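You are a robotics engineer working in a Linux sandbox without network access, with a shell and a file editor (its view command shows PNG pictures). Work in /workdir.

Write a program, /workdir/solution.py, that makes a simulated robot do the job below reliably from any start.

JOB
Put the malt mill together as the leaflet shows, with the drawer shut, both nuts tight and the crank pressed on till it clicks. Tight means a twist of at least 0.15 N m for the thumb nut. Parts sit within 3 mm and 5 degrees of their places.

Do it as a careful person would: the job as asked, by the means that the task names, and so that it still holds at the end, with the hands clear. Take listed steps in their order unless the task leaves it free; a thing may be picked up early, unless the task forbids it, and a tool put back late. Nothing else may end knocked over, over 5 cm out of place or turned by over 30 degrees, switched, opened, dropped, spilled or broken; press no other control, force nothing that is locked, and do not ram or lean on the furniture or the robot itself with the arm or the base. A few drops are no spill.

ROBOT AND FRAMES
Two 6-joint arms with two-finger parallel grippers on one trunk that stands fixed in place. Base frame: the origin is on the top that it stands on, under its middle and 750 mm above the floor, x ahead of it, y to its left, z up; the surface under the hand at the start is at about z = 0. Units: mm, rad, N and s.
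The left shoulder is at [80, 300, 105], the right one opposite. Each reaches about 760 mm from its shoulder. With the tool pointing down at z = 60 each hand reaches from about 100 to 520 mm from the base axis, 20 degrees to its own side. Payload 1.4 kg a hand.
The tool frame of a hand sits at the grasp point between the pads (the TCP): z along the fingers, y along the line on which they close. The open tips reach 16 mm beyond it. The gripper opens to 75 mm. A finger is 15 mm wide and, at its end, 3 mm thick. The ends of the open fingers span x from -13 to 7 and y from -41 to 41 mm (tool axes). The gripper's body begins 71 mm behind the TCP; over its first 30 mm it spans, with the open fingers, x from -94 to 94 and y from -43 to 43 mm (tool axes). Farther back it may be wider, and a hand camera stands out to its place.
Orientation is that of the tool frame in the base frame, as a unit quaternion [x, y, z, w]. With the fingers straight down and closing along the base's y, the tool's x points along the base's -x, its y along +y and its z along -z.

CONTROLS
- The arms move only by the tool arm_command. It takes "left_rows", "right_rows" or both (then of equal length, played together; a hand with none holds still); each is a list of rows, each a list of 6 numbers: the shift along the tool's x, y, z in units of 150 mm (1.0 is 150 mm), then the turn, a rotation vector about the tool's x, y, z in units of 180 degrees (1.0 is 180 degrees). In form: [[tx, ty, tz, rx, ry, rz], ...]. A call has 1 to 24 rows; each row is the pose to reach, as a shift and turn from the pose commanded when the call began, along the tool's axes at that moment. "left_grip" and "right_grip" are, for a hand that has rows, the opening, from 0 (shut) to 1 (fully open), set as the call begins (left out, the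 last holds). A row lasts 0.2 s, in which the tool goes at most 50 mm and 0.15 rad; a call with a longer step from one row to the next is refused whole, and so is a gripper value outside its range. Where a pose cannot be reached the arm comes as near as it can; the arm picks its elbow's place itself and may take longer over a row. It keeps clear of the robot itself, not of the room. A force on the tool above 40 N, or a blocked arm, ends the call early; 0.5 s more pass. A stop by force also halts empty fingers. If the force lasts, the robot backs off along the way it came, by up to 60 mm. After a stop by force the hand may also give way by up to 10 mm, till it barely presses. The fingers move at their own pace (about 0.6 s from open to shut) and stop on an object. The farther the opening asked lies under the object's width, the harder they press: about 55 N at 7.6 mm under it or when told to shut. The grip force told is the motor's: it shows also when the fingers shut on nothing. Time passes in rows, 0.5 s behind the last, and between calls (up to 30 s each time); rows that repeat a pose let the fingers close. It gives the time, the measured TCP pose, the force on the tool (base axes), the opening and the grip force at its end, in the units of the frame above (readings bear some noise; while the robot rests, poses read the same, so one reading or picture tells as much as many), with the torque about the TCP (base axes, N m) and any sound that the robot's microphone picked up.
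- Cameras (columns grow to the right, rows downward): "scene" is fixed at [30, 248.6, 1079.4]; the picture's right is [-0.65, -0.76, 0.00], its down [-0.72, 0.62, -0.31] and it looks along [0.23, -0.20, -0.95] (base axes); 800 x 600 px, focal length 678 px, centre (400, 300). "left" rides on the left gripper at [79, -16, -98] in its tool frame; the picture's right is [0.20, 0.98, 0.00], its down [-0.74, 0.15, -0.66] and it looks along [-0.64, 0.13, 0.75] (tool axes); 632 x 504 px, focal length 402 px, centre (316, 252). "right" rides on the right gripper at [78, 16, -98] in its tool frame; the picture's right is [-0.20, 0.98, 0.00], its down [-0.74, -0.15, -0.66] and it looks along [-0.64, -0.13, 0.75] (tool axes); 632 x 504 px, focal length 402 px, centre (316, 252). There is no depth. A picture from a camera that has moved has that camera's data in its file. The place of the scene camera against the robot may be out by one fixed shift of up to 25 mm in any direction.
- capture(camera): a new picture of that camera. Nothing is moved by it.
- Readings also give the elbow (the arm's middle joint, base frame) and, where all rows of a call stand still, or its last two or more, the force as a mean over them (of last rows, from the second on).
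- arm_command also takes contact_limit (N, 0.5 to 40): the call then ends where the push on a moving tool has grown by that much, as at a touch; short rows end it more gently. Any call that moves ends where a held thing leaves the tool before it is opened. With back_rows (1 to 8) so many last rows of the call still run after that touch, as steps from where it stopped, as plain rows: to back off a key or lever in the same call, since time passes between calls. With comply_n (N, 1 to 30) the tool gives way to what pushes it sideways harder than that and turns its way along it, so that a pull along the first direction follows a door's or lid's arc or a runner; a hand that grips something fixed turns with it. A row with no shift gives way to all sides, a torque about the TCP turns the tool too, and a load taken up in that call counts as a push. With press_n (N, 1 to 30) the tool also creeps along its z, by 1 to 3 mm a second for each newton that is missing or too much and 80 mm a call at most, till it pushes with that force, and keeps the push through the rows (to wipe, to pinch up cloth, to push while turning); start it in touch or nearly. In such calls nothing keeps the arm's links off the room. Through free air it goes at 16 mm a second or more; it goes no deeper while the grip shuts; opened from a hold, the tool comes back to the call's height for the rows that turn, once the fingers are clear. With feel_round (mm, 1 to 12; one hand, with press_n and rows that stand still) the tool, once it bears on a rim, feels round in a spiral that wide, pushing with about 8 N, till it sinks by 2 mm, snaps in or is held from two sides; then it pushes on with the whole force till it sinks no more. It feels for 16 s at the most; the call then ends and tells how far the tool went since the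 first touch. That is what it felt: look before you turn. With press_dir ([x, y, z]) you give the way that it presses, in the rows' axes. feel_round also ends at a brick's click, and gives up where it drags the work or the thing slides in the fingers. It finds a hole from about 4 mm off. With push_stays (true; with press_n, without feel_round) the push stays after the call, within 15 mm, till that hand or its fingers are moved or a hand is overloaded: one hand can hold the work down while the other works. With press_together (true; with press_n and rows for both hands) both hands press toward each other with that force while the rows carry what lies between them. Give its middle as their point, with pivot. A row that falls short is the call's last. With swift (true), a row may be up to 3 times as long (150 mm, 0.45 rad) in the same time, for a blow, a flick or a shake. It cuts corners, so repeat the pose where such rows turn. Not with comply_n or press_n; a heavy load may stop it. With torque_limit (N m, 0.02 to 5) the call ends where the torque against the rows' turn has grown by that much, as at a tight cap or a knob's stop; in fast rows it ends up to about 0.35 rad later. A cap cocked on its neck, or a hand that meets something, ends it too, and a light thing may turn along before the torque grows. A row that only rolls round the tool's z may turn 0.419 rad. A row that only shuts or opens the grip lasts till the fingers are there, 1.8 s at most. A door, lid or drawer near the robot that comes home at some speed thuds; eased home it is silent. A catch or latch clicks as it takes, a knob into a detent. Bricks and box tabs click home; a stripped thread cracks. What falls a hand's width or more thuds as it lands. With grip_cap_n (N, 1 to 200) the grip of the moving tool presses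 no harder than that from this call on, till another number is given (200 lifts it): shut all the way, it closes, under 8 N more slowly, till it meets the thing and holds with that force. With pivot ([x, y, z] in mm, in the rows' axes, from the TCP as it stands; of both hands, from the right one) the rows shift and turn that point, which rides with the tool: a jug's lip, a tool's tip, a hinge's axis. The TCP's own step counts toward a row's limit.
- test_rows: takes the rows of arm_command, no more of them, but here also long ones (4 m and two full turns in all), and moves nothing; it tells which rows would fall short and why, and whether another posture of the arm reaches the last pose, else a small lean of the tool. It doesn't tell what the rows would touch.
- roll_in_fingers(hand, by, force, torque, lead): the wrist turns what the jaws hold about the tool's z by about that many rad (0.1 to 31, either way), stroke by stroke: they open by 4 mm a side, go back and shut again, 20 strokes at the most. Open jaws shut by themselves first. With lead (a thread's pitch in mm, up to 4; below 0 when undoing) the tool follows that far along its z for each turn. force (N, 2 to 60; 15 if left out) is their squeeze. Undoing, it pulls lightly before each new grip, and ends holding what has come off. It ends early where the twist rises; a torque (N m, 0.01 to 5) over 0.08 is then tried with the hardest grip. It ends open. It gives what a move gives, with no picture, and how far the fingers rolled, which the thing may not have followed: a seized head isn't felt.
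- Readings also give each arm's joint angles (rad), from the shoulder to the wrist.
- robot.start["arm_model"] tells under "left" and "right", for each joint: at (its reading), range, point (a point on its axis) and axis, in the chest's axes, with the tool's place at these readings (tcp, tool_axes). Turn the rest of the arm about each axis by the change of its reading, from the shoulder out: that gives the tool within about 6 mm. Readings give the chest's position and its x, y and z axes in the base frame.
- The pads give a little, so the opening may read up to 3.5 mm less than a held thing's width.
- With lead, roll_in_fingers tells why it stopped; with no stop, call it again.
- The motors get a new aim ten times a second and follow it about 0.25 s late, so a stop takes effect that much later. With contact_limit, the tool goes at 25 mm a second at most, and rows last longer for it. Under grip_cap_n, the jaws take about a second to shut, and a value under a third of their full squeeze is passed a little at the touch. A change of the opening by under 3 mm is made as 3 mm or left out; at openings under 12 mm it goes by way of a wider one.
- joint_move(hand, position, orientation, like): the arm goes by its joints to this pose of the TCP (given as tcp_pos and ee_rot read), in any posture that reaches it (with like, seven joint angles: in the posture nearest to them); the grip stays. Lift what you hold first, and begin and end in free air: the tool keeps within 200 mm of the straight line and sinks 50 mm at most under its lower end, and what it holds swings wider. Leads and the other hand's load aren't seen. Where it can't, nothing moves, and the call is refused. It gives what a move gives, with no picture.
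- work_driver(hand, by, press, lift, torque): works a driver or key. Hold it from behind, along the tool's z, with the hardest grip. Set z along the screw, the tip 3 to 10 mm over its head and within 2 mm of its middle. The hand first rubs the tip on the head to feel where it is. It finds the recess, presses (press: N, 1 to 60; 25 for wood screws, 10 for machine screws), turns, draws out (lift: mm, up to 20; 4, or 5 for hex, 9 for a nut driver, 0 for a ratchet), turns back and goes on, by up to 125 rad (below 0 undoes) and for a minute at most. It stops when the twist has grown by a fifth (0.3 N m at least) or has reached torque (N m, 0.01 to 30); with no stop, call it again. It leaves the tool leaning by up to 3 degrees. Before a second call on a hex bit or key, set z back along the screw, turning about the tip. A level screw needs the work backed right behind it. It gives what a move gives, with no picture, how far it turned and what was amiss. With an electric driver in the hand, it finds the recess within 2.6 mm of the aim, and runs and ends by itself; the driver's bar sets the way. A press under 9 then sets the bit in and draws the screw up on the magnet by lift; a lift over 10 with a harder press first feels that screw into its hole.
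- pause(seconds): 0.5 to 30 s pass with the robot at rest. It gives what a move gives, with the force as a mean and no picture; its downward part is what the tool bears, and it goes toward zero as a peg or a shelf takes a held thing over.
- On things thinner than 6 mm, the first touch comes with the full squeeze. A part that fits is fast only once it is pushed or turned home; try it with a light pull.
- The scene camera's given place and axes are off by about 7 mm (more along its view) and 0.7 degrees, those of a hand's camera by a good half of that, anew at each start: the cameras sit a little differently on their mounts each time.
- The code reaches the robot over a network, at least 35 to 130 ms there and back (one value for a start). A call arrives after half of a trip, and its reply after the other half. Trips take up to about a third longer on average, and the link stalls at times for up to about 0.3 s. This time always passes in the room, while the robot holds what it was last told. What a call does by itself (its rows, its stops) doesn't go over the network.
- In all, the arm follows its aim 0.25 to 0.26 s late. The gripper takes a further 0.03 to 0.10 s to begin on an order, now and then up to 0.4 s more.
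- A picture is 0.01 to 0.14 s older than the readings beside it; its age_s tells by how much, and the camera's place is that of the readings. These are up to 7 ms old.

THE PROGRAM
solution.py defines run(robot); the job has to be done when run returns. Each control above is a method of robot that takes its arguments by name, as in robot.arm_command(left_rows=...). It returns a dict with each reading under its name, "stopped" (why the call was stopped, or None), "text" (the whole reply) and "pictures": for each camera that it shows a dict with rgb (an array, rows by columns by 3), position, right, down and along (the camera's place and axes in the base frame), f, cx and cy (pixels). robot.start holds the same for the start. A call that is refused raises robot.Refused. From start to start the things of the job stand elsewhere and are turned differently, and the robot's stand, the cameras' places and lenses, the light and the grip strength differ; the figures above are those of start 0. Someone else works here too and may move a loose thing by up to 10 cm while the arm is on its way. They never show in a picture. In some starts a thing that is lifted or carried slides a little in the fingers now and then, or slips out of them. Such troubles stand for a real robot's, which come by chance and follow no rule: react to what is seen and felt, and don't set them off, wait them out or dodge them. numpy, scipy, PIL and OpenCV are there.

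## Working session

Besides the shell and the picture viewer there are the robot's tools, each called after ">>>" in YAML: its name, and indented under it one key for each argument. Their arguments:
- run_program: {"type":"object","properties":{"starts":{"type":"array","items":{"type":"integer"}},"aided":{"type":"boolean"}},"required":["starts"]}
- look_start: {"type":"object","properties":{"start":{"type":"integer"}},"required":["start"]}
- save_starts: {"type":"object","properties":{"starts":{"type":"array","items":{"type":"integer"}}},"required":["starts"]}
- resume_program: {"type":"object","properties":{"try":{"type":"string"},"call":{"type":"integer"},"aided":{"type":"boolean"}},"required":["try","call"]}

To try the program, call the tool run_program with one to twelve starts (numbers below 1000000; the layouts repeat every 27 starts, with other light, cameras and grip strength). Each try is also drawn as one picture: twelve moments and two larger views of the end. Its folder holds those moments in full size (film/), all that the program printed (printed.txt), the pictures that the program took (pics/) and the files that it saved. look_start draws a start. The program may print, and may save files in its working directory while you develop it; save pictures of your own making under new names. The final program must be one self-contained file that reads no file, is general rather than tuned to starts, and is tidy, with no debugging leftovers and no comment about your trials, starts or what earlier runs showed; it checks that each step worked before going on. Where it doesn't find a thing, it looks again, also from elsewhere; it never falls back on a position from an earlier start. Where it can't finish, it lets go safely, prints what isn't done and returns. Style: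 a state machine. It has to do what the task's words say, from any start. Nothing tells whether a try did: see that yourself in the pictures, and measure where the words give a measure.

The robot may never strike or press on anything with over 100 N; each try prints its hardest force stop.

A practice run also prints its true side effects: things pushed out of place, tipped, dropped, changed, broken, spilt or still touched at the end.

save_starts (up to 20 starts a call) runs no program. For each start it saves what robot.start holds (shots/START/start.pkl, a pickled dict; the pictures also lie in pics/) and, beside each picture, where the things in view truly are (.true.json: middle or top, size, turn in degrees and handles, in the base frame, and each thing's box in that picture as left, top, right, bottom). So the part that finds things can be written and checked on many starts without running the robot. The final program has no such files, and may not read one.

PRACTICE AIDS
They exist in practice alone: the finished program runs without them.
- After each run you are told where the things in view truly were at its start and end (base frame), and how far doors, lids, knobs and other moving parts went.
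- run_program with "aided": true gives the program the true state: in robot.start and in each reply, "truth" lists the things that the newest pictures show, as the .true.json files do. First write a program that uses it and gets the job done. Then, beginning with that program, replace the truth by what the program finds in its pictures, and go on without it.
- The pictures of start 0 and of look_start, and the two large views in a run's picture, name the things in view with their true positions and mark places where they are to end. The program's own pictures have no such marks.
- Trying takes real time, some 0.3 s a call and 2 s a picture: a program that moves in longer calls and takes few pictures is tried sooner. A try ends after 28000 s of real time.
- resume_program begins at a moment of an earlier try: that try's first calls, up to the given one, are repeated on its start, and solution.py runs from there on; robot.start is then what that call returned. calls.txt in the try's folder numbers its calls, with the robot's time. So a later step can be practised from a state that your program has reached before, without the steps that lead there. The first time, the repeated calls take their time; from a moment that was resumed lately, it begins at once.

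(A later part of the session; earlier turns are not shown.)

```bash
cd /workdir; cat src/10_geometry.py src/20_shapes.py
```

```text
"""Put the malt mill together as its leaflet shows.

The hand cameras find the parts by matching solid models to their pictures.  One Kalman filter
holds the poses of all things together with the errors of the arms and cameras, so every picture
also calibrates the robot.  A state machine (at the end of the file) takes the leaflet's steps in
their order and checks each one before it goes on.  Units: mm, rad, N.
"""
import collections
import functools
import itertools

import cv2
import numpy as np
from scipy.spatial import ConvexHull, cKDTree
from scipy.spatial.transform import Rotation

PI = np.pi
DEG = PI / 180
X, Y, Z = np.eye(3)
RANDOM = np.random.default_rng(0)


class Setback(Exception):
    """A step did not work out; it may be tried again."""


# ------------------------------------------------------------------------------------- geometry
# Poses are 4 x 4 matrices, small changes of pose are (shift, rotation vector) in the pose's own
# axes.  Most functions also take stacks of them.

def pose(shift=(0, 0, 0), turn=(0, 0, 0)):
    shift, turn = np.broadcast_arrays(np.asarray(shift, float), np.asarray(turn, float))
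    T = np.zeros(shift.shape[:-1] + (4, 4))
    T[..., :3, :3] = Rotation.from_rotvec(turn.reshape(-1, 3).copy()).as_matrix().reshape(T[..., :3, :3].shape)
    T[..., :3, 3], T[..., 3, 3] = shift, 1
    return T


def about(axis, angle):
    return pose(turn=np.multiply.outer(angle, axis))


def from_axes(x, y, z, origin=(0, 0, 0)):
    columns = np.stack(np.broadcast_arrays(x, y, z, origin), -1).astype(float)
    return np.concatenate([columns, np.broadcast_to([0, 0, 0, 1], columns.shape[:-2] + (1, 4))], -2)


def exp(change):
    return pose(change[..., :3], change[..., 3:])


def log(T):
    turn = Rotation.from_matrix(T[..., :3, :3].reshape(-1, 3, 3)).as_rotvec()
    return np.concatenate([T[..., :3, 3], turn.reshape(T.shape[:-2] + (3,))], -1)


def inv(T):
    out = np.zeros_like(T)
    out[..., :3, :3] = np.swapaxes(T[..., :3, :3], -1, -2)
    out[..., :3, 3:] = -out[..., :3, :3] @ T[..., :3, 3:]
    out[..., 3, 3] = 1
    return out


def apply(T, points):
    if np.ndim(points) == 1:
        return T[..., :3, :3] @ points + T[..., :3, 3]
    return points @ np.swapaxes(T[..., :3, :3], -1, -2) + T[..., None, :3, 3]


def adjoint(T):
    """Carries a small change of pose from T's axes into those that T is given in."""
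    R = T[:3, :3]
    return np.block([[R, np.cross(T[:3, 3], R.T).T], [np.zeros((3, 3)), R]])


def norm(v):
    return np.linalg.norm(v, axis=-1)


def unit(v):
    return v / np.maximum(norm(v), 1e-9)[..., None]


def gap(A, B):
    """The distance and the angle between two poses."""
    change = log(inv(A) @ B)
    return norm(change[..., :3]), norm(change[..., 3:])


def between(A, B, shares):
    return A @ exp(np.multiply.outer(shares, log(inv(A) @ B)))


def levelled(T, axis=Z):
    """T, tipped the shortest way till its own `axis` points up."""
    up = T[:3, :3] @ axis
    tip = unit(np.cross(up, Z)) * np.arccos(np.clip(up[2], -1, 1))
    return pose(T[:3, 3], tip) @ pose(-T[:3, 3]) @ T


def spread(shift, turn):
    """A covariance of pose from standard deviations, each one number or one for every axis."""
    return np.diag(np.r_[np.ones(3) * shift, np.ones(3) * turn] ** 2)


# ----------------------------------------------------------------------------------- kinematics

SIDES = {"left": 1, "right": -1}
JOINT_LOW = np.array([-2.583, -1.536, 0.035, -1.536, 0.035, -2.059])
JOINT_HIGH = np.array([3.019, 2.059, 3.054, 1.536, 3.107, 2.059])
JOINT_ZERO = np.array([0, 0, 0, 0, PI / 2, 0])
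LINK_ENDS = np.array([(60, 300, 105), (20, 0, 0), (0, 0, 264), (-60, 0, 245), (0, 0, 74), (0, 0, 0)])
LINK_WEIGHTS = [(1, (0, 0, 132), 13.7), (2, (-50, 0, 125), 9.8), (3, (-10, 0, 50), 4.4),
                (4, (0, 0, 10), 3.9), (5, (10, 0, 70), 6.9)]
WRIST_TO_TOOL = pose((44, 0, 166.3))


def joint_axes(side):
    return np.array([-side * Z, Y, Y, Y, -side * X, -side * Z])


def links(side, q):
    """The poses of an ideal arm's six links and, last, of its tool."""
    steps = pose(LINK_ENDS * (1, side, 1), (q - JOINT_ZERO)[..., None] * joint_axes(side))
    chain = list(itertools.accumulate(np.moveaxis(steps, -3, 0), np.matmul))
    return chain + [chain[-1] @ WRIST_TO_TOOL]


def joints_for(side, T):
    """The joint angles that put an ideal arm's tool at T; nan where it is too far."""
    wrist = (T @ inv(WRIST_TO_TOOL))[..., :3, 3] - LINK_ENDS[0] * (1, side, 1)
    yaw = np.arctan2(wrist[..., 1], wrist[..., 0])
    M = about(Z, -yaw) @ T
    pitch = (np.arctan2(M[..., 0, 2], M[..., 2, 2]) + 1) % (2 * PI) - 1
    out = norm(wrist[..., :2]) - LINK_ENDS[1, 0] - LINK_ENDS[4, 2] * np.sin(pitch)
    up = wrist[..., 2] - LINK_ENDS[4, 2] * np.cos(pitch)
    upper, fore = norm(LINK_ENDS[2]), norm(LINK_ENDS[3])
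    with np.errstate(invalid="ignore"):
        bend = np.arccos((out ** 2 + up ** 2 - upper ** 2 - fore ** 2) / (2 * upper * fore))
    shoulder = np.arctan2(out, up) - np.arctan2(fore * np.sin(bend), upper + fore * np.cos(bend))
    elbow = bend + np.arctan2(-LINK_ENDS[3, 0], LINK_ENDS[3, 2])
    return np.stack([-side * yaw, shoulder, elbow, pitch - shoulder - elbow,
                     PI / 2 + side * np.arcsin(np.clip(M[..., 1, 2], -1, 1)),
                     -side * np.arctan2(M[..., 1, 0], M[..., 1, 1])], -1)


def joint_room(q):
    """How far the tightest joint is from its end."""
    return np.nan_to_num(np.minimum(q - JOINT_LOW, JOINT_HIGH - q).min(-1), nan=-1)


def gravity_torques(side, q):
    """What the arm's own weight puts on each joint, in N m."""
    chain, torques = links(side, q), np.zeros(np.shape(q))
    weight = moment = 0
    for k, middle, newtons in reversed(LINK_WEIGHTS):
        weight, moment = weight + newtons, moment + newtons * apply(chain[k], np.array(middle))
        lever, axis = moment - weight * chain[k][..., :3, 3], chain[k][..., :3, :3] @ joint_axes(side)[k]
        torques[..., k] = (axis[..., 1] * lever[..., 0] - axis[..., 0] * lever[..., 1]) / 1000
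    return torques


# --------------------------------------------------------------------------------- solid models

GREEN, PINE, BRASS, WOOD, METAL, BOARD, PAPER, ROBOT = range(8)
SIGHTS = apply(about(Z, np.arange(300) * PI * (3 - 5 ** 0.5)) @ about(Y, np.arccos(np.linspace(-0.997, 0.997, 300))), Z)


def box(x, y, z, material):
    return np.array(list(itertools.product(x, y, z)), float), material, False


def rod(axis, profile, material, at=(0, 0), sides=16):
    """A turned solid along `axis`; the profile lists (place along the axis, radius)."""
    angles = (np.arange(sides) + 0.5) * 2 * PI / sides
    grow = 2 / (1 + np.cos(PI / sides))
    points = np.array([(at[0] + grow * r * np.cos(a), at[1] + grow * r * np.sin(a), h)
                       for h, r in profile for a in angles])
    return points[:, {"x": [2, 0, 1], "y": [0, 2, 1], "z": [0, 1, 2]}[axis]], material, True


def hull(points, material):
    return np.array(points, float), material, False


def mirrored(solids, axis):
    return solids + [(points * (1 - 2 * axis), *rest) for points, *rest in solids]


class Shape:
    """A union of convex solids, sampled along its edges and over its faces.

    holes: (centre, normal, radius) of bore mouths, which count as edges only.
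    spin: the axis round which it looks the same.  twins: the turns that leave it as it is.
    ups: those of its axes that may point up when it lies loose.
    """

    def __init__(self, solids, holes=(), spin=None, twins=(np.eye(4),), ups=(Z,), step=2.0):
        self.spin, self.twins, self.ups, self.step = spin, np.array(twins), ups, step
        self.moves = np.eye(6) if spin is None else np.diag(np.r_[1, 1, 1, 1 - spin])
        self.pieces = [points for points, _, _ in solids]
        self.corners = np.vstack(self.pieces)
        self.low, self.high = self.corners.min(0), self.corners.max(0)
        self.middle = (self.low + self.high) / 2
        self.radius = norm(self.corners - self.middle).max()
        self.marks = self.middle + 0.7 * self.radius * np.array([X, -X, Y, Z] if spin is None else [spin, -spin])
        faces = [self._faces(points) for points, _, _ in solids]
        self.planes = np.vstack(faces).astype(np.float32)
        self.first_plane = np.cumsum([0] + [len(f) for f in faces[:-1]])
        self.materials = np.array([material for _, material, _ in solids])
        self._sample_edges(solids, faces, holes)
        self._sample_faces(solids)

    @staticmethod
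    def _faces(points):
        planes = ConvexHull(points).equations
        same = np.abs(planes[:, None] - planes) @ [1, 1, 1, 0.01] < 1e-4
        return planes[~np.tril(same, -1).any(1)]

    def _sample_edges(self, solids, faces, holes):
        rows = []
        for (points, _, smooth), planes in zip(solids, faces):
            touch = np.abs(points @ planes[:, :3].T + planes[:, 3]) < 1e-3
            for i, j in zip(*np.nonzero(np.triu(touch.T.astype(int) @ touch >= 2, 1))):
                ends, normals = points[touch[:, i] & touch[:, j]], planes[[i, j], :3]
                along = ends @ np.cross(*normals)
                a, b = ends[along.argmin()], ends[along.argmax()]
                count = max(1, round(norm(b - a) / self.step))
                soft = normals[0] @ normals[1] > (0.8 if smooth else 0.95)
                rows += [np.r_[a + (b - a) * (k + 0.5) / count, unit(b - a), normals.ravel(), soft, norm(b - a) / count]
                         for k in range(count)]
        rows = np.array(rows)
        # An edge that is buried, or flush with a neighbour of the same stuff, cannot be seen.
        angles = (np.arange(12) + 0.5)[:, None, None] * PI / 6
        ring = rows[:, :3] + 0.25 * (np.cos(angles) * rows[:, 6:9] + np.sin(angles) * np.cross(rows[:, 3:6], rows[:, 6:9]))
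        heights = self.heights(ring.reshape(-1, 3)).reshape(12, len(rows), -1)
        inside, stuff = heights.min(2) < 0, self.materials[heights.argmin(2)]
        mixed = np.where(inside, stuff, -1).max(0) > np.where(inside, stuff, 99).min(0)
        blunt = (rows[:, 6:9] * rows[:, 9:12]).sum(1) > 0.76
        rows = rows[(inside.sum(0) < 12) & ((inside.sum(0) != 6) | mixed | blunt)]
        doubles = [j for i, j in cKDTree(rows[:, :3]).query_pairs(0.45 * self.step)
                   if not rows[i, 12] and abs(rows[i, 3:6] @ rows[j, 3:6]) > 0.999
                   and norm(np.cross(rows[i, :3] - rows[j, :3], rows[i, 3:6])) < 0.05]
        rows = list(np.delete(rows, doubles, 0))
        for centre, normal, radius in holes:
            for out in apply(about(normal, np.arange(12) * PI / 6), unit(np.cross(normal, (1, 2, 3)))):
                rows.append(np.r_[centre + radius * out, np.cross(normal, out), normal, normal, 0, radius * PI / 6])
        rows = np.array(rows)
        self.edges, self.edge_ways, self.edge_faces = rows[:, :3], rows[:, 3:6], rows[:, 6:12].reshape(-1, 2, 3)
        self.edge_soft, self.edge_lengths = rows[:, 12] > 0, rows[:, 13]

    def _sample_faces(self, solids, count=700):
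        hulls = [ConvexHull(points) for points, _, _ in solids]
        triangles = np.vstack([h.points[h.simplices] for h in hulls])
        normals = np.vstack([h.equations[:, :3] for h in hulls])
        stuff = np.concatenate([np.full(len(h.simplices), m) for h, m in zip(hulls, self.materials)])
        areas = norm(np.cross(triangles[:, 1] - triangles[:, 0], triangles[:, 2] - triangles[:, 0]))
        chosen = RANDOM.choice(len(areas), count, p=areas / areas.sum())
        points = (RANDOM.dirichlet([1, 1, 1], count)[:, :, None] * triangles[chosen]).sum(1)
        bare = self.heights(points + 0.3 * normals[chosen]).min(1) > 0
        self.spots, self.spot_faces, self.spot_materials = points[bare], normals[chosen][bare], stuff[chosen][bare]

    def heights(self, points):
        """How far each point is outside each solid (at least); negative inside."""
        over = points.astype(np.float32) @ self.planes[:, :3].T + self.planes[:, 3]
        return np.maximum.reduceat(over, self.first_plane, axis=1)

    def hides(self, eye, points, grow=-0.12):
        """Whether the shape, grown by `grow`, stands between the eye and each point."""
        over = (self.planes[:, :3] @ eye + self.planes[:, 3] - grow).astype(np.float32)
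        slope = (points - eye).astype(np.float32) @ self.planes[:, :3].T
        with np.errstate(divide="ignore", invalid="ignore"):
            cut = -over / slope
        enter = np.maximum.reduceat(np.where(slope < 0, cut, 0), self.first_plane, axis=1)
        leave = np.minimum.reduceat(np.where(slope >= 0, cut, np.inf), self.first_plane, axis=1)
        return (enter < np.minimum(leave, 1)).any(1)

    def seen_edges(self, eye):
        facing = ((eye - self.edges)[:, None] * self.edge_faces).sum(2) > 0
        found = np.nonzero(np.where(self.edge_soft, facing[:, 0] != facing[:, 1], facing.any(1)))[0]
        return found[~self.hides(eye, self.edges[found])]

    def seen_spots(self, eye):
        found = np.nonzero((unit(eye - self.spots) * self.spot_faces).sum(1) > 0.15)[0]
        return found[~self.hides(eye, self.spots[found])]

    def sketches(self):
        """For each of the SIGHTS, a few of the edge samples and face spots that are seen from there."""
        edges, spots = [], []
        for sight in SIGHTS:
            eye = self.middle + sight * (250 + self.radius)
            found = self.seen_edges(eye)
            shown = np.cumsum(self.edge_lengths[found] * norm(np.cross(self.edge_ways[found], sight)))
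            edges.append(found[np.searchsorted(shown, (np.arange(56) + 0.5) / 56 * shown[-1])])
            found = self.seen_spots(eye)
            shown = np.cumsum(np.maximum(self.spot_faces[found] @ sight, 0.01))
            spots.append(found[np.searchsorted(shown, (np.arange(20) + 0.5) / 20 * shown[-1])])
        return (*(np.float32(table) for table in (self.edges[edges], self.edge_ways[edges], self.spots[spots])), self.spot_materials[spots])

    def sketch(self, sights):
        nearest = (sights @ SIGHTS.T).argmax(1)
        return [table[nearest] for table in self.sketches]

    def resting(self, up, step):
        """Poses on the table, with the first solid over the origin and `up` up, turned in steps of about `step` mm."""
        lying = levelled(about(Y, 1e-6), up)
        lying = pose(-np.r_[apply(lying, self.pieces[0].mean(0))[:2], apply(lying, self.corners)[:, 2].min()]) @ lying
        span = 2 * PI / (len(self.twins) if abs(up[2]) else 1)
        count = 1 if self.spin is not None and abs(up @ self.spin) else int(span * self.radius / step) + 1
        return about(Z, np.arange(count) * span / count) @ lying

    def skin(self):
        """Points all over the outside, for collision tests."""
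        points = np.vstack([self.corners, self.edges, self.spots])
        cells = np.round(points / np.clip(self.radius / 10, 3, 7))
        return points[np.unique(cells, axis=0, return_index=True)[1]]


HALF_TURN = about(Z, [0, PI])
QUARTER_TURNS = about(Z, np.arange(4) * PI / 2)

# The frame: x along the rollers with the crank at +x, the drawer's mouth at -y, z up from its foot.
SLOT_Y, AXLE_Z, STUD_X, CHEEK_TOP, STUD_TOP, LEDGE_Z = 16.6, 106.6, 53.2, 132.6, 154.0, 86.1
FRAME = Shape(
    [box((-85, 85), (-60, 60), (0, 7.4), WOOD), box((-85, 85), (47, 60), (0, 73.5), WOOD),
     box((-64, -60.2), (-48, 48), (73.5, CHEEK_TOP), GREEN), box((60.2, 64), (0, 48), (73.5, CHEEK_TOP), GREEN)]
    + mirrored([box((71.5, 85), (-60, 60), (0, 73.5), WOOD), box((41.8, 85), (-60, 60), (60.4, 73.5), WOOD),
                box((42.3, 64), (-48, 48), (73.5, 101.9), GREEN), box((42.3, 64), (-11.3, 11.3), (73.5, CHEEK_TOP), GREEN),
                *mirrored([box((42.3, 64), (21.9, 48), (73.5, CHEEK_TOP), GREEN)], Y),
                rod("z", [(CHEEK_TOP, 2.9), (STUD_TOP - 1, 2.9), (STUD_TOP, 2)], METAL, (STUD_X, 0), 12)], X)
    + mirrored([box((-85, 85), (33.8, 60), (60.4, 73.5), WOOD), box((-43, 43), (33.5, 48), (73.5, LEDGE_Z), GREEN),
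                box((-43, 43), (42.7, 48), (73.5, 96.4), GREEN)], Y))
ROLLER_BODY = rod("x", [(-41, 14.5), (-39.6, 15.9), (39.6, 15.9), (41, 14.5)], METAL, sides=20)
SHORT_ROLLER = Shape([ROLLER_BODY, rod("x", [(-59, 4.6), (59, 4.6)], METAL, sides=12)], spin=X, twins=HALF_TURN)
DRIVE_ROLLER = Shape([ROLLER_BODY, rod("x", [(-59, 4.6), (88.2, 4.6)], METAL, sides=12),
                      rod("x", [(88.2, 7.8), (92.3, 7.8)], BRASS, sides=12),
                      rod("x", [(92.3, 3.6), (105, 3.6)], METAL, sides=12)], spin=X)
CAP = Shape([box((-11, 11), (-44, 44), (0, 12.1), GREEN)] + mirrored([box((-5.1, 5.1), (11.8, 21.5), (-19.9, 0), BRASS)], Y),
            holes=[(12.1 * Z, Z, 3.5), (0 * Z, -Z, 3.5)], twins=HALF_TURN, ups=(Z, X, -Z))
NUT = Shape([rod("z", [(-2.7, 10.5), (7.5, 10.5)], BRASS, sides=20), rod("z", [(-7.5, 6.7), (-2.7, 6.7)], BRASS)],
            holes=[(7.5 * Z, Z, 2.9), (-7.5 * Z, -Z, 2.9)], spin=Z, ups=(Z, X, -Z))
CRANK = Shape([rod("x", [(0, 11), (20, 11)], GREEN), box((13, 19.6), (-6.4, 6.4), (-80.7, 0), GREEN),
               rod("x", [(19.6, 6.9), (26.5, 11), (71.1, 11), (78, 6.9)], PINE, (0, -73.2))], holes=[(0 * X, -X, 5)],
              ups=(Y, -Y))
DRAWER = Shape([box((-70.1, 70.1), (-50.3, 54.3), (0, 4.1), PINE), box((-70.1, 70.1), (49.5, 54.3), (0, 51.1), PINE),
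                box((-74.5, 74.5), (-58.2, -50.3), (0, 54.3), PINE),
                rod("y", [(-72.1, 4.9), (-58.2, 4.9)], BRASS, (0, 27.1), 12), rod("y", [(-81.3, 9.8), (-72.1, 9.8)], BRASS, (0, 27.1))]
               + mirrored([box((65.3, 70.1), (-50.3, 54.3), (0, 51.1), PINE)], X))
HOPPER_LEVELS = [(40.9, 40.1, 40.7), (40.9, 40.1, 77), (60, 60, 125), (60, 60, 143)]
HOPPER = Shape(
    mirrored([box((-40.9, 40.9), (36.8, 40.1), (0, 40.7), METAL)]
             + [hull([(s * (x - t), y - t, z) for x, y, z in pair for s in (-1, 1) for t in (0, 3.3)], METAL)
                for pair in itertools.pairwise(HOPPER_LEVELS)], Y)
    + mirrored([hull([(x - t, s * (y - t), z) for x, y, z in pair for s in (-1, 1) for t in (0, 3.3)], METAL)
                for pair in itertools.pairwise(HOPPER_LEVELS)], X), twins=HALF_TURN, step=3)
LID = Shape([box((-63, 63), (-63, 63), (0, 11.2), PINE), box((-55, 55), (-55, 55), (-3.2, 0), PINE),
             rod("z", [(11.2, 6.5), (22.2, 6.5)], WOOD, sides=12), rod("z", [(22.2, 11.4), (34.8, 11.4)], WOOD)],
            twins=QUARTER_TURNS, step=3)
BOARD_TOP = 8
ROLLER_BOARD = Shape(
    [box((-120, 120), (-150, 150), (0, BOARD_TOP), BOARD)]
    + [box((x - 10.8, x + 10.8), (80, 100), (8, 32.3), PINE) for x in (-75, -20)]
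    + [rod("z", [(32.3, 2.7), (40, 2.7)], PINE, (x, 90), 8) for x in (-75, -20)]
    + [rod("z", [(8, 2.1), (14.6, 2.1)], PINE, (-75, y), 8) for y in (-50, -110)]
    + [box((x + a, x + b), (y - 4.8, y + 4.8), (8, top), PINE) for x in (-8, 57) for y in (-60, -110)
       for a, b, top in ((-22.3, -15.6, 24.3), (15.6, 22.3, 24.3), (-22.3, 22.3, 14))], step=4)
HOPPER_BOARD = Shape([box((-150, 150), (-150, 150), (0, BOARD_TOP), BOARD)]
                     + [box((x - 4.9, x + 4.9), (45, 125), (8, 17), PINE) for x in (-40.4, -109.8)], step=4)
LEAFLET = Shape([hull([(x, y, z) for x in (-210, 210) for y, z in ((-96, 0), (38, 265), (96, 0))], PAPER)], step=6)
FIXTURES = Shape([rod("z", [(0, 55), (900, 55)], ROBOT)]
                 + mirrored([rod("z", [(0, 45), (130, 45)], ROBOT, (60, 300)), box((20, 100), (195, 405), (0, 22), ROBOT)], Y),
                 step=50)

# A finger's sections in the tool's axes: z, back x, front x, inner and outer y beyond half the opening.
FINGER = np.array([(16, -5, 6, 0.1, 2.7), (2, -17.2, 6.3, 0, 4.9), (-10, -28, 6.3, 0.75, 7), (-28, -44, 6.3, 1.8, 14.1),
                   (-45, -61.5, 6.2, 3, 21.6), (-56, -94, 6.3, 3.6, 25.7), (-72, -94, 6.5, 5, 25.2)])
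FULL_OPENING = 75


def finger_solids(opening, sections=FINGER):
    return mirrored([hull([(x, opening / 2 + y, row[0]) for row in pair for x in row[1:3] for y in row[3:]], ROBOT)
                     for pair in itertools.pairwise(sections)], Y)


def gripper_solids(opening):
    return finger_solids(opening) + [box((-94, 13), (-70, 70), (-90, -62), ROBOT)]


OPEN_FINGERS = Shape(finger_solids(FULL_OPENING, FINGER[:5]))


@functools.cache
def gripper(opening):
    return Shape(gripper_solids(opening), step=20)


@functools.cache
def hand_balls(side, opening):
    """The gripper and its camera as balls (x, y, z, radius) in the tool's axes; the fingers come first."""
    balls = []
    for z in (16, 12, 8, 3, -3, -10, -18, -27, -36, -45, -56, -68):
        back, front, inner, outer = (np.interp(-z, -FINGER[:, 0], FINGER[:, k]) for k in range(1, 5))
        for x in np.linspace(back, front, int((front - back) / (5 if z > 0 else 12)) + 2):
            balls += [(x, s * (opening / 2 + y), z, 0) for s in (-1, 1) for y in (inner, outer)]
    balls += [(x, y, -84, 15) for x in (-82, -56, -30, -4) for y in (-39, -13, 13, 39)]
    balls += [(x, -16 * side, -110, r) for x, r in ((10, 12), (30, 12), (50, 12), (80, 22))]
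    return np.array(balls + [(-44, 0, z, 33) for z in (-115, -140, -165)] + [(-78, 0, -105, 22)])


# The rest of an arm as (link, point on it, radius).
ARM_BALLS = ([(1, (0, 0, z), 42) for z in (60, 110, 160, 210, 264)] + [(2, (-60, 0, z), 38) for z in (45, 95, 145, 195, 245)]
             + [(3, (x, 0, 70), 36) for x in (-35, 0, 35)])
```

```bash
cd /workdir; cat src/30_belief.py src/40_vision.py
```

```text
# --------------------------------------------------------------------------------------- belief

class Belief:
    """A Kalman filter over the errors of all that is estimated; each item owns a slice of it."""

    def __init__(self):
        self.items, self.P = [], np.zeros((0, 0))

    def add(self, item, cov):
        item.belief, item.at = self, slice(len(self.P), len(self.P) + len(cov))
        self.items.append(item)
        self.P = np.pad(self.P, (0, len(cov)))
        self.P[item.at, item.at] = cov

    def cov(self, J):
        return J @ self.P @ J.T

    def learn(self, J, information, pull):
        """Takes in a measurement of J @ error, given as information matrix and vector."""
        PJ = self.P @ J.T
        gain = PJ @ np.linalg.inv(np.eye(len(J)) + information @ J @ PJ)
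        self.P -= gain @ information @ PJ.T
        self.P = (self.P + self.P.T) / 2
        change = gain @ pull
        for item in self.items:
            item.correct(change[item.at])

    def restate(self, at, J, noise=0):
        """The error in slice `at` becomes J @ error, plus fresh noise."""
        self.P[at] = J @ self.P
        self.P[:, at] = self.P @ J.T
        self.P[at, at] += noise


class Thing:
    """A rigid thing with a pose on its parent: an arm's tool, another thing, or None for the table."""

    def __init__(self, belief, name, shape, parent=None, local=None, cov=np.zeros((6, 6))):
        self.name, self.shape, self.parent, self.local = name, shape, parent, local
        belief.add(self, cov)

    @property
    def known(self):
        return self.local is not None

    @property
    def pose(self):
        return self.parent.pose @ self.local if self.parent else self.local

    @property
    def middle(self):
        return apply(self.pose, self.shape.middle)

    def rides_on(self, other):
        return self is other or self.parent is other or isinstance(self.parent, Thing) and self.parent.rides_on(other)

    def correct(self, change):
        if self.known:
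            self.local = self.local @ exp(change)

    def jacobian(self):
        J = np.eye(len(self.belief.P))[self.at]
        return J + adjoint(inv(self.local)) @ self.parent.jacobian() if self.parent else J

    def seen_from(self, other):
        """This thing's pose in the other's axes, and how that depends on the filter's errors."""
        T = inv(other.pose) @ self.pose
        return T, self.jacobian() - adjoint(inv(T)) @ other.jacobian()

    def attach(self, parent, noise=0):
        """From now on it moves with `parent`."""
        local, J = self.seen_from(parent) if parent else (self.pose, self.jacobian())
        self.parent, self.local = parent, local
        self.belief.restate(self.at, J, noise)

    def put(self, local, cov, parent=None):
        """Forgets all about it but this."""
        self.parent, self.local = parent, local
        self.belief.restate(self.at, np.zeros((6, len(self.belief.P))), cov)

    def relabel(self, turn):
        """Gives the thing, which has not moved, axes that are turned by `turn`."""
        self.local = self.local @ turn
        self.belief.restate(self.at, adjoint(inv(turn)) @ np.eye(len(self.belief.P))[self.at])

    def doubt(self, cov):
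        self.belief.P[self.at, self.at] += cov


class ArmModel:
    """Where an arm's tool truly is, given its joint readings.

    Its errors: joint offsets (6), give of joints 2 to 5 under weight (4), the foot's shift and tilt
    (5), and a small rest (6) that holds only near the present posture.
    """
    GIVE = np.array([0.08, 0.2, 0.3, 0.9]) * DEG
    DOUBT = np.r_[np.array([1, 1, 1.5, 3, 3, 3]) * DEG, np.array([0.06, 0.12, 0.3, 0.5]) * DEG, 10, 10, 5, 0.7 * DEG, 0.7 * DEG]
    REST = np.array([0.7, 0.7, 0.7, 0.2 * DEG, 0.2 * DEG, 0.2 * DEG])

    def __init__(self, belief, side, q):
        self.side, self.q = side, q
        self.errors = np.r_[np.zeros(6), self.GIVE, np.zeros(11)]
        belief.add(self, np.diag(np.r_[self.DOUBT, self.REST] ** 2))

    def correct(self, change):
        self.errors = self.errors + change

    def set_joints(self, q):
        keep = np.exp(-norm(q - self.q) / 0.8)
        rest = slice(self.at.stop - 6, self.at.stop)
        self.belief.restate(rest, keep * np.eye(len(self.belief.P))[rest], np.diag(self.REST ** 2) * (1 - keep ** 2))
        self.errors[15:] *= keep
        self.q = q

    def _foot(self):
        pivot = LINK_ENDS[0] * (1, self.side, 1)
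        return pose(pivot + self.errors[10:13], np.r_[self.errors[13:15], 0]) @ pose(-pivot)

    def _bend(self, q):
        return self.errors[:6] + np.r_[0, self.errors[6:10], 0] * gravity_torques(self.side, q)

    def links(self, q):
        foot = self._foot()
        chain = [foot @ T for T in links(self.side, q + self._bend(q))]
        return chain[:-1] + [chain[-1] @ exp(self.errors[15:])]

    def tool(self, q):
        return self.links(q)[-1]

    @property
    def pose(self):
        return self.tool(self.q)

    def solve(self, T):
        """The joint readings at which the tool is truly at T."""
        q = joints_for(self.side, inv(self._foot()) @ T @ exp(-self.errors[15:]))
        return q - self._bend(np.nan_to_num(q) - self.errors[:6])

    def jacobian(self):
        chain = self.links(self.q)
        in_tool = [adjoint(inv(chain[-1]) @ T) for T in chain[:6] + [pose(chain[0][:3, 3])]]
        joints = np.array([A[:, 3:] @ axis for A, axis in zip(in_tool, joint_axes(self.side))]).T
        J = np.zeros((6, len(self.belief.P)))
        J[:, self.at] = np.hstack([joints, (joints * gravity_torques(self.side, self.q))[:, 1:5], in_tool[6][:, :5], np.eye(6)])
        return J


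# --------------------------------------------------------------------------------------- vision

def told_camera(picture):
    return exp(log(from_axes(picture["right"], picture["down"], picture["along"], picture["position"])))


class Lens:
    def __init__(self, picture):
        self.f, self.centre = picture["f"], (picture["cx"] - 0.5, picture["cy"] - 0.5)
        self.size = np.array(picture["rgb"].shape[1::-1])

    def pixels(self, points):
        """Where points in the camera's axes fall; those behind it fall far outside."""
        scale = self.f / np.maximum(points[..., 2], 1e-3)
        return np.stack([points[..., 0] * scale + self.centre[0], points[..., 1] * scale + self.centre[1]], -1)

    def read(self, plane, pixels, *channel):
        """The plane's values at the pixels; outside the picture, those of its rim."""
        column, row = (np.clip(pixels[..., k] + 0.5, 0, int(self.size[k]) - 1).astype(np.intp) for k in (0, 1))
        return plane[*channel, row, column]

    def free_of(self, solids):
        """A mask of the pixels that the solids, given as (shape, pose in the camera's axes), leave free."""
        free = np.zeros(self.size[::-1], np.uint8)
        free[3:-3, 3:-3] = 1
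        for shape, T in solids:
            for points in shape.pieces:
                points = apply(T, points)
                if points[:, 2].max() > 0:
                    points[:, 2] = np.maximum(points[:, 2], 5)
                    outline = cv2.convexHull(self.pixels(points).astype(np.int32))
                    cv2.fillConvexPoly(free, outline, 0)
                    cv2.polylines(free, [outline], True, 0, 9)
        return free > 0


def colour_table():
    """For each material and tint (log red/green, log blue/green), how much the tint speaks for it.

    Glare and shade move a tint along its line to grey, so it scatters more along that line.
    """
    tints = np.stack(np.meshgrid(TINT_STEPS, TINT_STEPS, indexing="ij"), -1)

    def density(u, v, along, across):
        way = unit(np.array([u, v]))
        off = tints - (u, v)
        return np.exp(-0.5 * ((off @ way / along) ** 2 + (off @ (-way[1], way[0]) / across) ** 2)) / (along * across)

    materials = np.array([density(*tint) for tint in TINTS])
    usual = 0.5 * density(*TABLE_TINT) + 0.2 * materials[BOARD] + 0.05 * materials[METAL] + 0.3
    return (0.7 * materials / (materials + usual) - 0.3).astype(np.float32)


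TINT_STEPS = np.arange(-64, 64) / 40
TINTS = [(-0.52, -0.3, 0.2, 0.09), (0.25, -0.55, 0.3, 0.09), (0.3, -0.85, 0.3, 0.09), (0.3, -0.35, 0.15, 0.08),
         (0, -0.07, 0.1, 0.08), (0.12, -0.2, 0.08, 0.07), (0, -0.05, 0.08, 0.08), (0, -0.05, 0.08, 0.08)]
TABLE_TINT = (-0.23, -0.16, 0.08, 0.06)
COLOUR_TABLE = colour_table()


def colour_evidence(rgb):
    level = np.log(cv2.blur(rgb, (3, 3)).astype(np.float32) + 8)
    steps = np.clip(40 * (level[..., ::2] - level[..., 1:2]) + 64.5, 0, 127).astype(np.intp)
    return COLOUR_TABLE[:, steps[..., 0], steps[..., 1]]


BEARINGS = 8                      # edges are sorted by their direction in the picture
BLURS = np.array([1.5, 3, 6, 12, 24])


class View:
    """One picture of a hand camera."""

    def __init__(self, hand, rgb, q, opening):
        self.hand, self.lens, self.rgb, self.q, self.opening = hand, hand.lens, rgb, q, opening
        self.tone = cv2.GaussianBlur(np.sqrt(self.rgb.astype(np.float32) + 6) * 16, (0, 0), 0.7)
        self.maps, self.intruders = {}, []
        self.place()
        self.overlook([])

    def place(self):
        """Works out where the camera was, by the present calibration."""
        self.tool = self.hand.model.tool(self.q)
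        self.camera = self.tool @ self.hand.camera.local

    def overlook(self, solids):
        """Searches are to pass over the gripper and these solids."""
        own = [] if self.opening is None else [(gripper(round(self.opening)), self.tool)]
        self.free = self.lens.free_of([(shape, inv(self.camera) @ T) for shape, T in own + solids])

    def edge_distances(self):
        """For each bearing, how far every pixel is from an edge that runs that way."""
        smooth = cv2.GaussianBlur(self.tone, (0, 0), 0.7)
        dx, dy = cv2.Sobel(smooth, cv2.CV_32F, 1, 0), cv2.Sobel(smooth, cv2.CV_32F, 0, 1)
        xx, yy, xy = (dx * dx).sum(2), (dy * dy).sum(2), (dx * dy).sum(2)
        across, size = 0.5 * np.arctan2(2 * xy, xx - yy), np.sqrt(xx + yy)
        edge = cv2.Canny((size * np.cos(across)).astype(np.int16), (size * np.sin(across)).astype(np.int16), 16, 28, L2gradient=True)
        off = np.cos(2 * (across - np.arange(BEARINGS, dtype=np.float32)[:, None, None] * np.float32(PI / BEARINGS)))
        return np.array([np.minimum(4 * cv2.distanceTransform((~((edge > 0) & (near > 0.75))).astype(np.uint8), cv2.DIST_L2, 3), 255)
                         for near in off], np.uint8)

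    def evidence(self, blur):
        """Maps of what speaks for or against an edge of each bearing, or a face of each material, being about here."""
        blur = BLURS[np.abs(np.log(BLURS / blur)).argmin()]
        if blur not in self.maps:
            near = np.exp(-0.5 * (np.arange(256, dtype=np.float32) / 4 / float(blur)) ** 2)[self.edge_distances]
            box_size = (int(8 * blur) + 13,) * 2
            planes = [plane - 0.6 * cv2.blur(plane, box_size) - 0.25 for plane in near]
            planes += [cv2.blur(plane, (int(blur) | 1,) * 2) for plane in colour_evidence(self.rgb)]
            self.maps[blur] = (100 * np.array(planes)).astype(np.int8)
        return self.maps[blur] * self.free

    def rough_scores(self, shape, poses, slack):
        """How well the shape fits at each of many poses, each of which may be off by `slack` mm."""
        T = inv(self.camera) @ poses
        middle = apply(T, shape.middle)
        rim = self.lens.size / 2 + 0.5 * self.lens.f * shape.radius / np.maximum(middle[:, 2:], 50)
        rows = np.nonzero((middle[:, 2] > 50) & (np.abs(self.lens.pixels(middle) - self.lens.centre) < rim).all(1))[0]
        scores = np.zeros(len(poses))
        if len(rows):
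            maps = self.evidence(slack * self.lens.f / np.median(middle[rows, 2]))
            T = T[rows].astype(np.float32)
            edges, ways, spots, materials = shape.sketch(unit(inv(T)[:, :3, 3] - shape.middle))
            edges, ways = apply(T, edges), ways @ np.swapaxes(T[:, :3, :3], 1, 2)
            right, down = (ways[..., k] * edges[..., 2] - edges[..., k] * ways[..., 2] for k in (0, 1))
            bearing = np.rint(np.arctan2(-right, down) * (BEARINGS / PI)).astype(np.intp) & (BEARINGS - 1)
            scores[rows] = (self.lens.read(maps, self.lens.pixels(edges), bearing).mean(1)
                            + self.lens.read(maps, self.lens.pixels(apply(T, spots)), BEARINGS + materials).mean(1)) / 100
        return scores

    def colour_scores(self, material, points, slack):
        """How much the colours speak for the material being at each of the points."""
        local = apply(inv(self.camera), points)
        return self.lens.read(self.evidence(slack * self.lens.f / 350)[BEARINGS + material], self.lens.pixels(local)) / 100

    def blockers(self, solids):
        own = [] if self.opening is None else [(gripper(round(self.opening)), self.tool, 0.8)]
        return own + [(shape, T, -0.5) for shape, T in solids]

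    def unhidden(self, points, blockers):
        """Which of the points are in the picture, with nothing before them."""
        local = apply(inv(self.camera), points)
        shown = (local[:, 2] > 30) & (np.abs(self.lens.pixels(local) - self.lens.centre) < self.lens.size / 2 - 5).all(1)
        eye, rays = self.camera[:3, 3], unit(points - self.camera[:3, 3])
        for shape, T, grow in blockers:
            rows = np.nonzero(shown & (norm(np.cross(rays, apply(T, shape.middle) - eye)) < shape.radius + 1))[0]
            if len(rows):
                shown[rows] = ~shape.hides(apply(inv(T), eye), apply(inv(T), points[rows]), grow)
        return shown

    def outline(self, shape, T, blockers):
        """The shape's edge samples that this picture must show."""
        found = shape.seen_edges(apply(inv(T), self.camera[:3, 3]))
        found = found[::1 + len(found) // 700]
        return found[self.unhidden(apply(T, shape.edges[found]), blockers)]

    def match(self, shape, T, found, slack):
        """Looks across each edge sample for the picture's edge, about `slack` pixels either way.

        Returns the offsets, how they change with the pose, the trust in each match, the weight of
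        each sample, and how much better the pose is borne out than one some pixels beside it.
        """
        T = inv(self.camera) @ T
        points, ways = apply(T, shape.edges[found]), shape.edge_ways[found] @ T[:3, :3].T
        flat = points[:, :2] / points[:, 2:]
        run = ways[:, :2] - flat * ways[:, 2:]
        along, scale = unit(run), self.lens.f / points[:, 2:]
        across = along[:, ::-1] * (-1, 1)
        slope = np.c_[across, -(across * flat).sum(1)] * scale @ T[:3, :3]
        reach = max(6, int(2.5 * slack + 2))
        steps = np.arange(-reach - 0.5, reach + 0.6, 0.5)
        lines = self.lens.pixels(points)[:, None] + steps[:, None] * across[:, None]
        tones = sum(cv2.remap(self.tone, (lines + k * along[:, None]).astype(np.float32), None, cv2.INTER_LINEAR,
                              borderMode=cv2.BORDER_REPLICATE) for k in (-1.5, 0, 1.5)) / 3
        jump = norm(tones[:, 2:] - tones[:, :-2])
        before, here, after = jump[:, :-2], jump[:, 1:-1], jump[:, 2:]
        peak = (here > before) & (here >= after) & (here > 2)
        places = steps[2:-2] + 0.25 * peak * (before - after) / np.minimum(before - 2 * here + after, -1e-6)
        strength = peak * here / (here + 6)
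        likely = strength * np.exp(-0.5 * (places / slack) ** 2)
        best = np.arange(len(found)), likely.argmax(1)
        clear = np.clip(strength / 0.5, 0, 1) ** 2
        borne = [(clear * np.exp(-0.5 * ((places - aside) / 1.0) ** 2)).max(1) for aside in (0, -4.5, -3, 3, 4.5)]
        weight = np.minimum(norm(run) * scale[:, 0] * shape.edge_lengths[found] / 4, 1)
        return (places[best], np.c_[slope, np.cross(shape.edges[found], slope)], likely[best] ** 2 / (likely.sum(1) + 0.05),
                weight, borne[0] - np.mean(borne[1:], 0))


class Fit:
    """A shape's pose, drawn from `start` onto the edges in the views.

    Each view may differ from the common pose by `play` (a covariance), as no calibration is perfect.
    `information` and `pull` tell what the edges alone say of the pose; `quality` (up to 1) how
    well they bear it out, and `amount` how much of the outline was in sight.
    """

    def __init__(self, shape, start, guess, cov, views, solids, play, slacks=(3, 3, 2, 2, 1.3, 1, 1)):
        self.pose, self.quality, self.amount = start, 0, 0
        prior = np.linalg.inv(cov + spread(0.01, 1e-4))
        moves = shape.moves
        own = {view: np.zeros(6) for view in views}
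        for k, slack in enumerate(slacks):
            if k % 4 == 0:
                outlines = {view: view.outline(shape, self.pose, view.blockers(solids)) for view in own}
                own = {view: own[view] for view in sorted(own, key=lambda view: -len(outlines[view]))[:8] if len(outlines[view]) > 5}
            if not own:
                self.quality = self.amount = 0
                return
            terms, borne, self.amount = {}, 0, 0
            for view in own:
                offsets, J, trust, weight, support = view.match(shape, self.pose @ exp(own[view]), outlines[view], slack)
                weighted = moves @ J.T * trust * weight / slack ** 2
                information = weighted @ J @ moves
                terms[view] = np.linalg.solve(np.eye(6) + information @ play, np.c_[information, weighted @ offsets + information @ own[view]])
                borne, self.amount = borne + support @ weight, self.amount + weight.sum()
            self.information, self.pull = np.split(sum(terms.values()), [6], axis=1)
            step = moves @ np.linalg.solve(self.information + prior, self.pull[:, 0] + prior @ log(inv(self.pose) @ guess))
            own = {view: moves @ play @ term @ np.r_[-step, 1] for view, term in terms.items()}
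            self.pose, self.pull = self.pose @ exp(step), self.pull[:, 0] - self.information @ step
            self.quality, self.views = borne / (self.amount + 3), list(own)

    @property
    def merit(self):
        return self.quality * self.amount / (self.amount + 15)


def search(shape, seeds, cov, views, slack, keep=1):
    """Poses near the seeds at which the shape fits best, by ever finer random trials.

    `cov` is the doubt about each seed, in the table's axes at the shape's middle; the seeds
    themselves lie about `slack` mm apart.
    """
    prior = np.linalg.inv(cov + spread(0.01, 1e-4))
    metric = np.linalg.inv(spread(1, 1.6 / shape.radius))
    changes = np.zeros((len(seeds), 6))
    if len(seeds) < 50:
        seeds, changes = np.repeat(seeds, 1500, 0), RANDOM.multivariate_normal(np.zeros(6), 1.5 * cov, 1500 * len(seeds))
    while True:
        middles = apply(seeds, shape.middle)
        poses = pose(middles + changes[:, :3], changes[:, 3:]) @ pose(-middles) @ seeds
        scores = sum(view.rough_scores(shape, poses, slack) for view in views) - 0.01 * ((changes @ prior) * changes).sum(1)
        order = np.argsort(-scores)[:3000]
        peaks = order[distinct(shape, poses[order], 0.3 * shape.radius + slack, int(keep * max(slack, 1.2) ** 0.7))]
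        if slack < 1.2:
            return poses[peaks]
        best = np.union1d(peaks, order[distinct(shape, poses[order], slack, 5 + int(slack))])
        best = np.r_[best, np.repeat(best, 1200 // len(best) + 20)]
        steps = RANDOM.multivariate_normal(np.zeros(6), np.linalg.inv(2 * prior + 1.5 * metric / slack ** 2), len(best))
        steps[:len(set(best))] = 0
        seeds, changes, slack = seeds[best], changes[best] + steps, slack * 0.7


def distinct(shape, poses, apart, count):
    """The first `count` of the poses, leaving out each that is within `apart` mm of an earlier one."""
    marks = apply(poses, shape.marks)
    left, chosen = np.ones(len(poses), bool), []
    while left.any() and len(chosen) < count:
        chosen.append(left.argmax())
        left &= norm(marks[:, None] - apply(poses[chosen[-1]] @ shape.twins, shape.marks)).max(2).min(1) > apart
    return chosen
```

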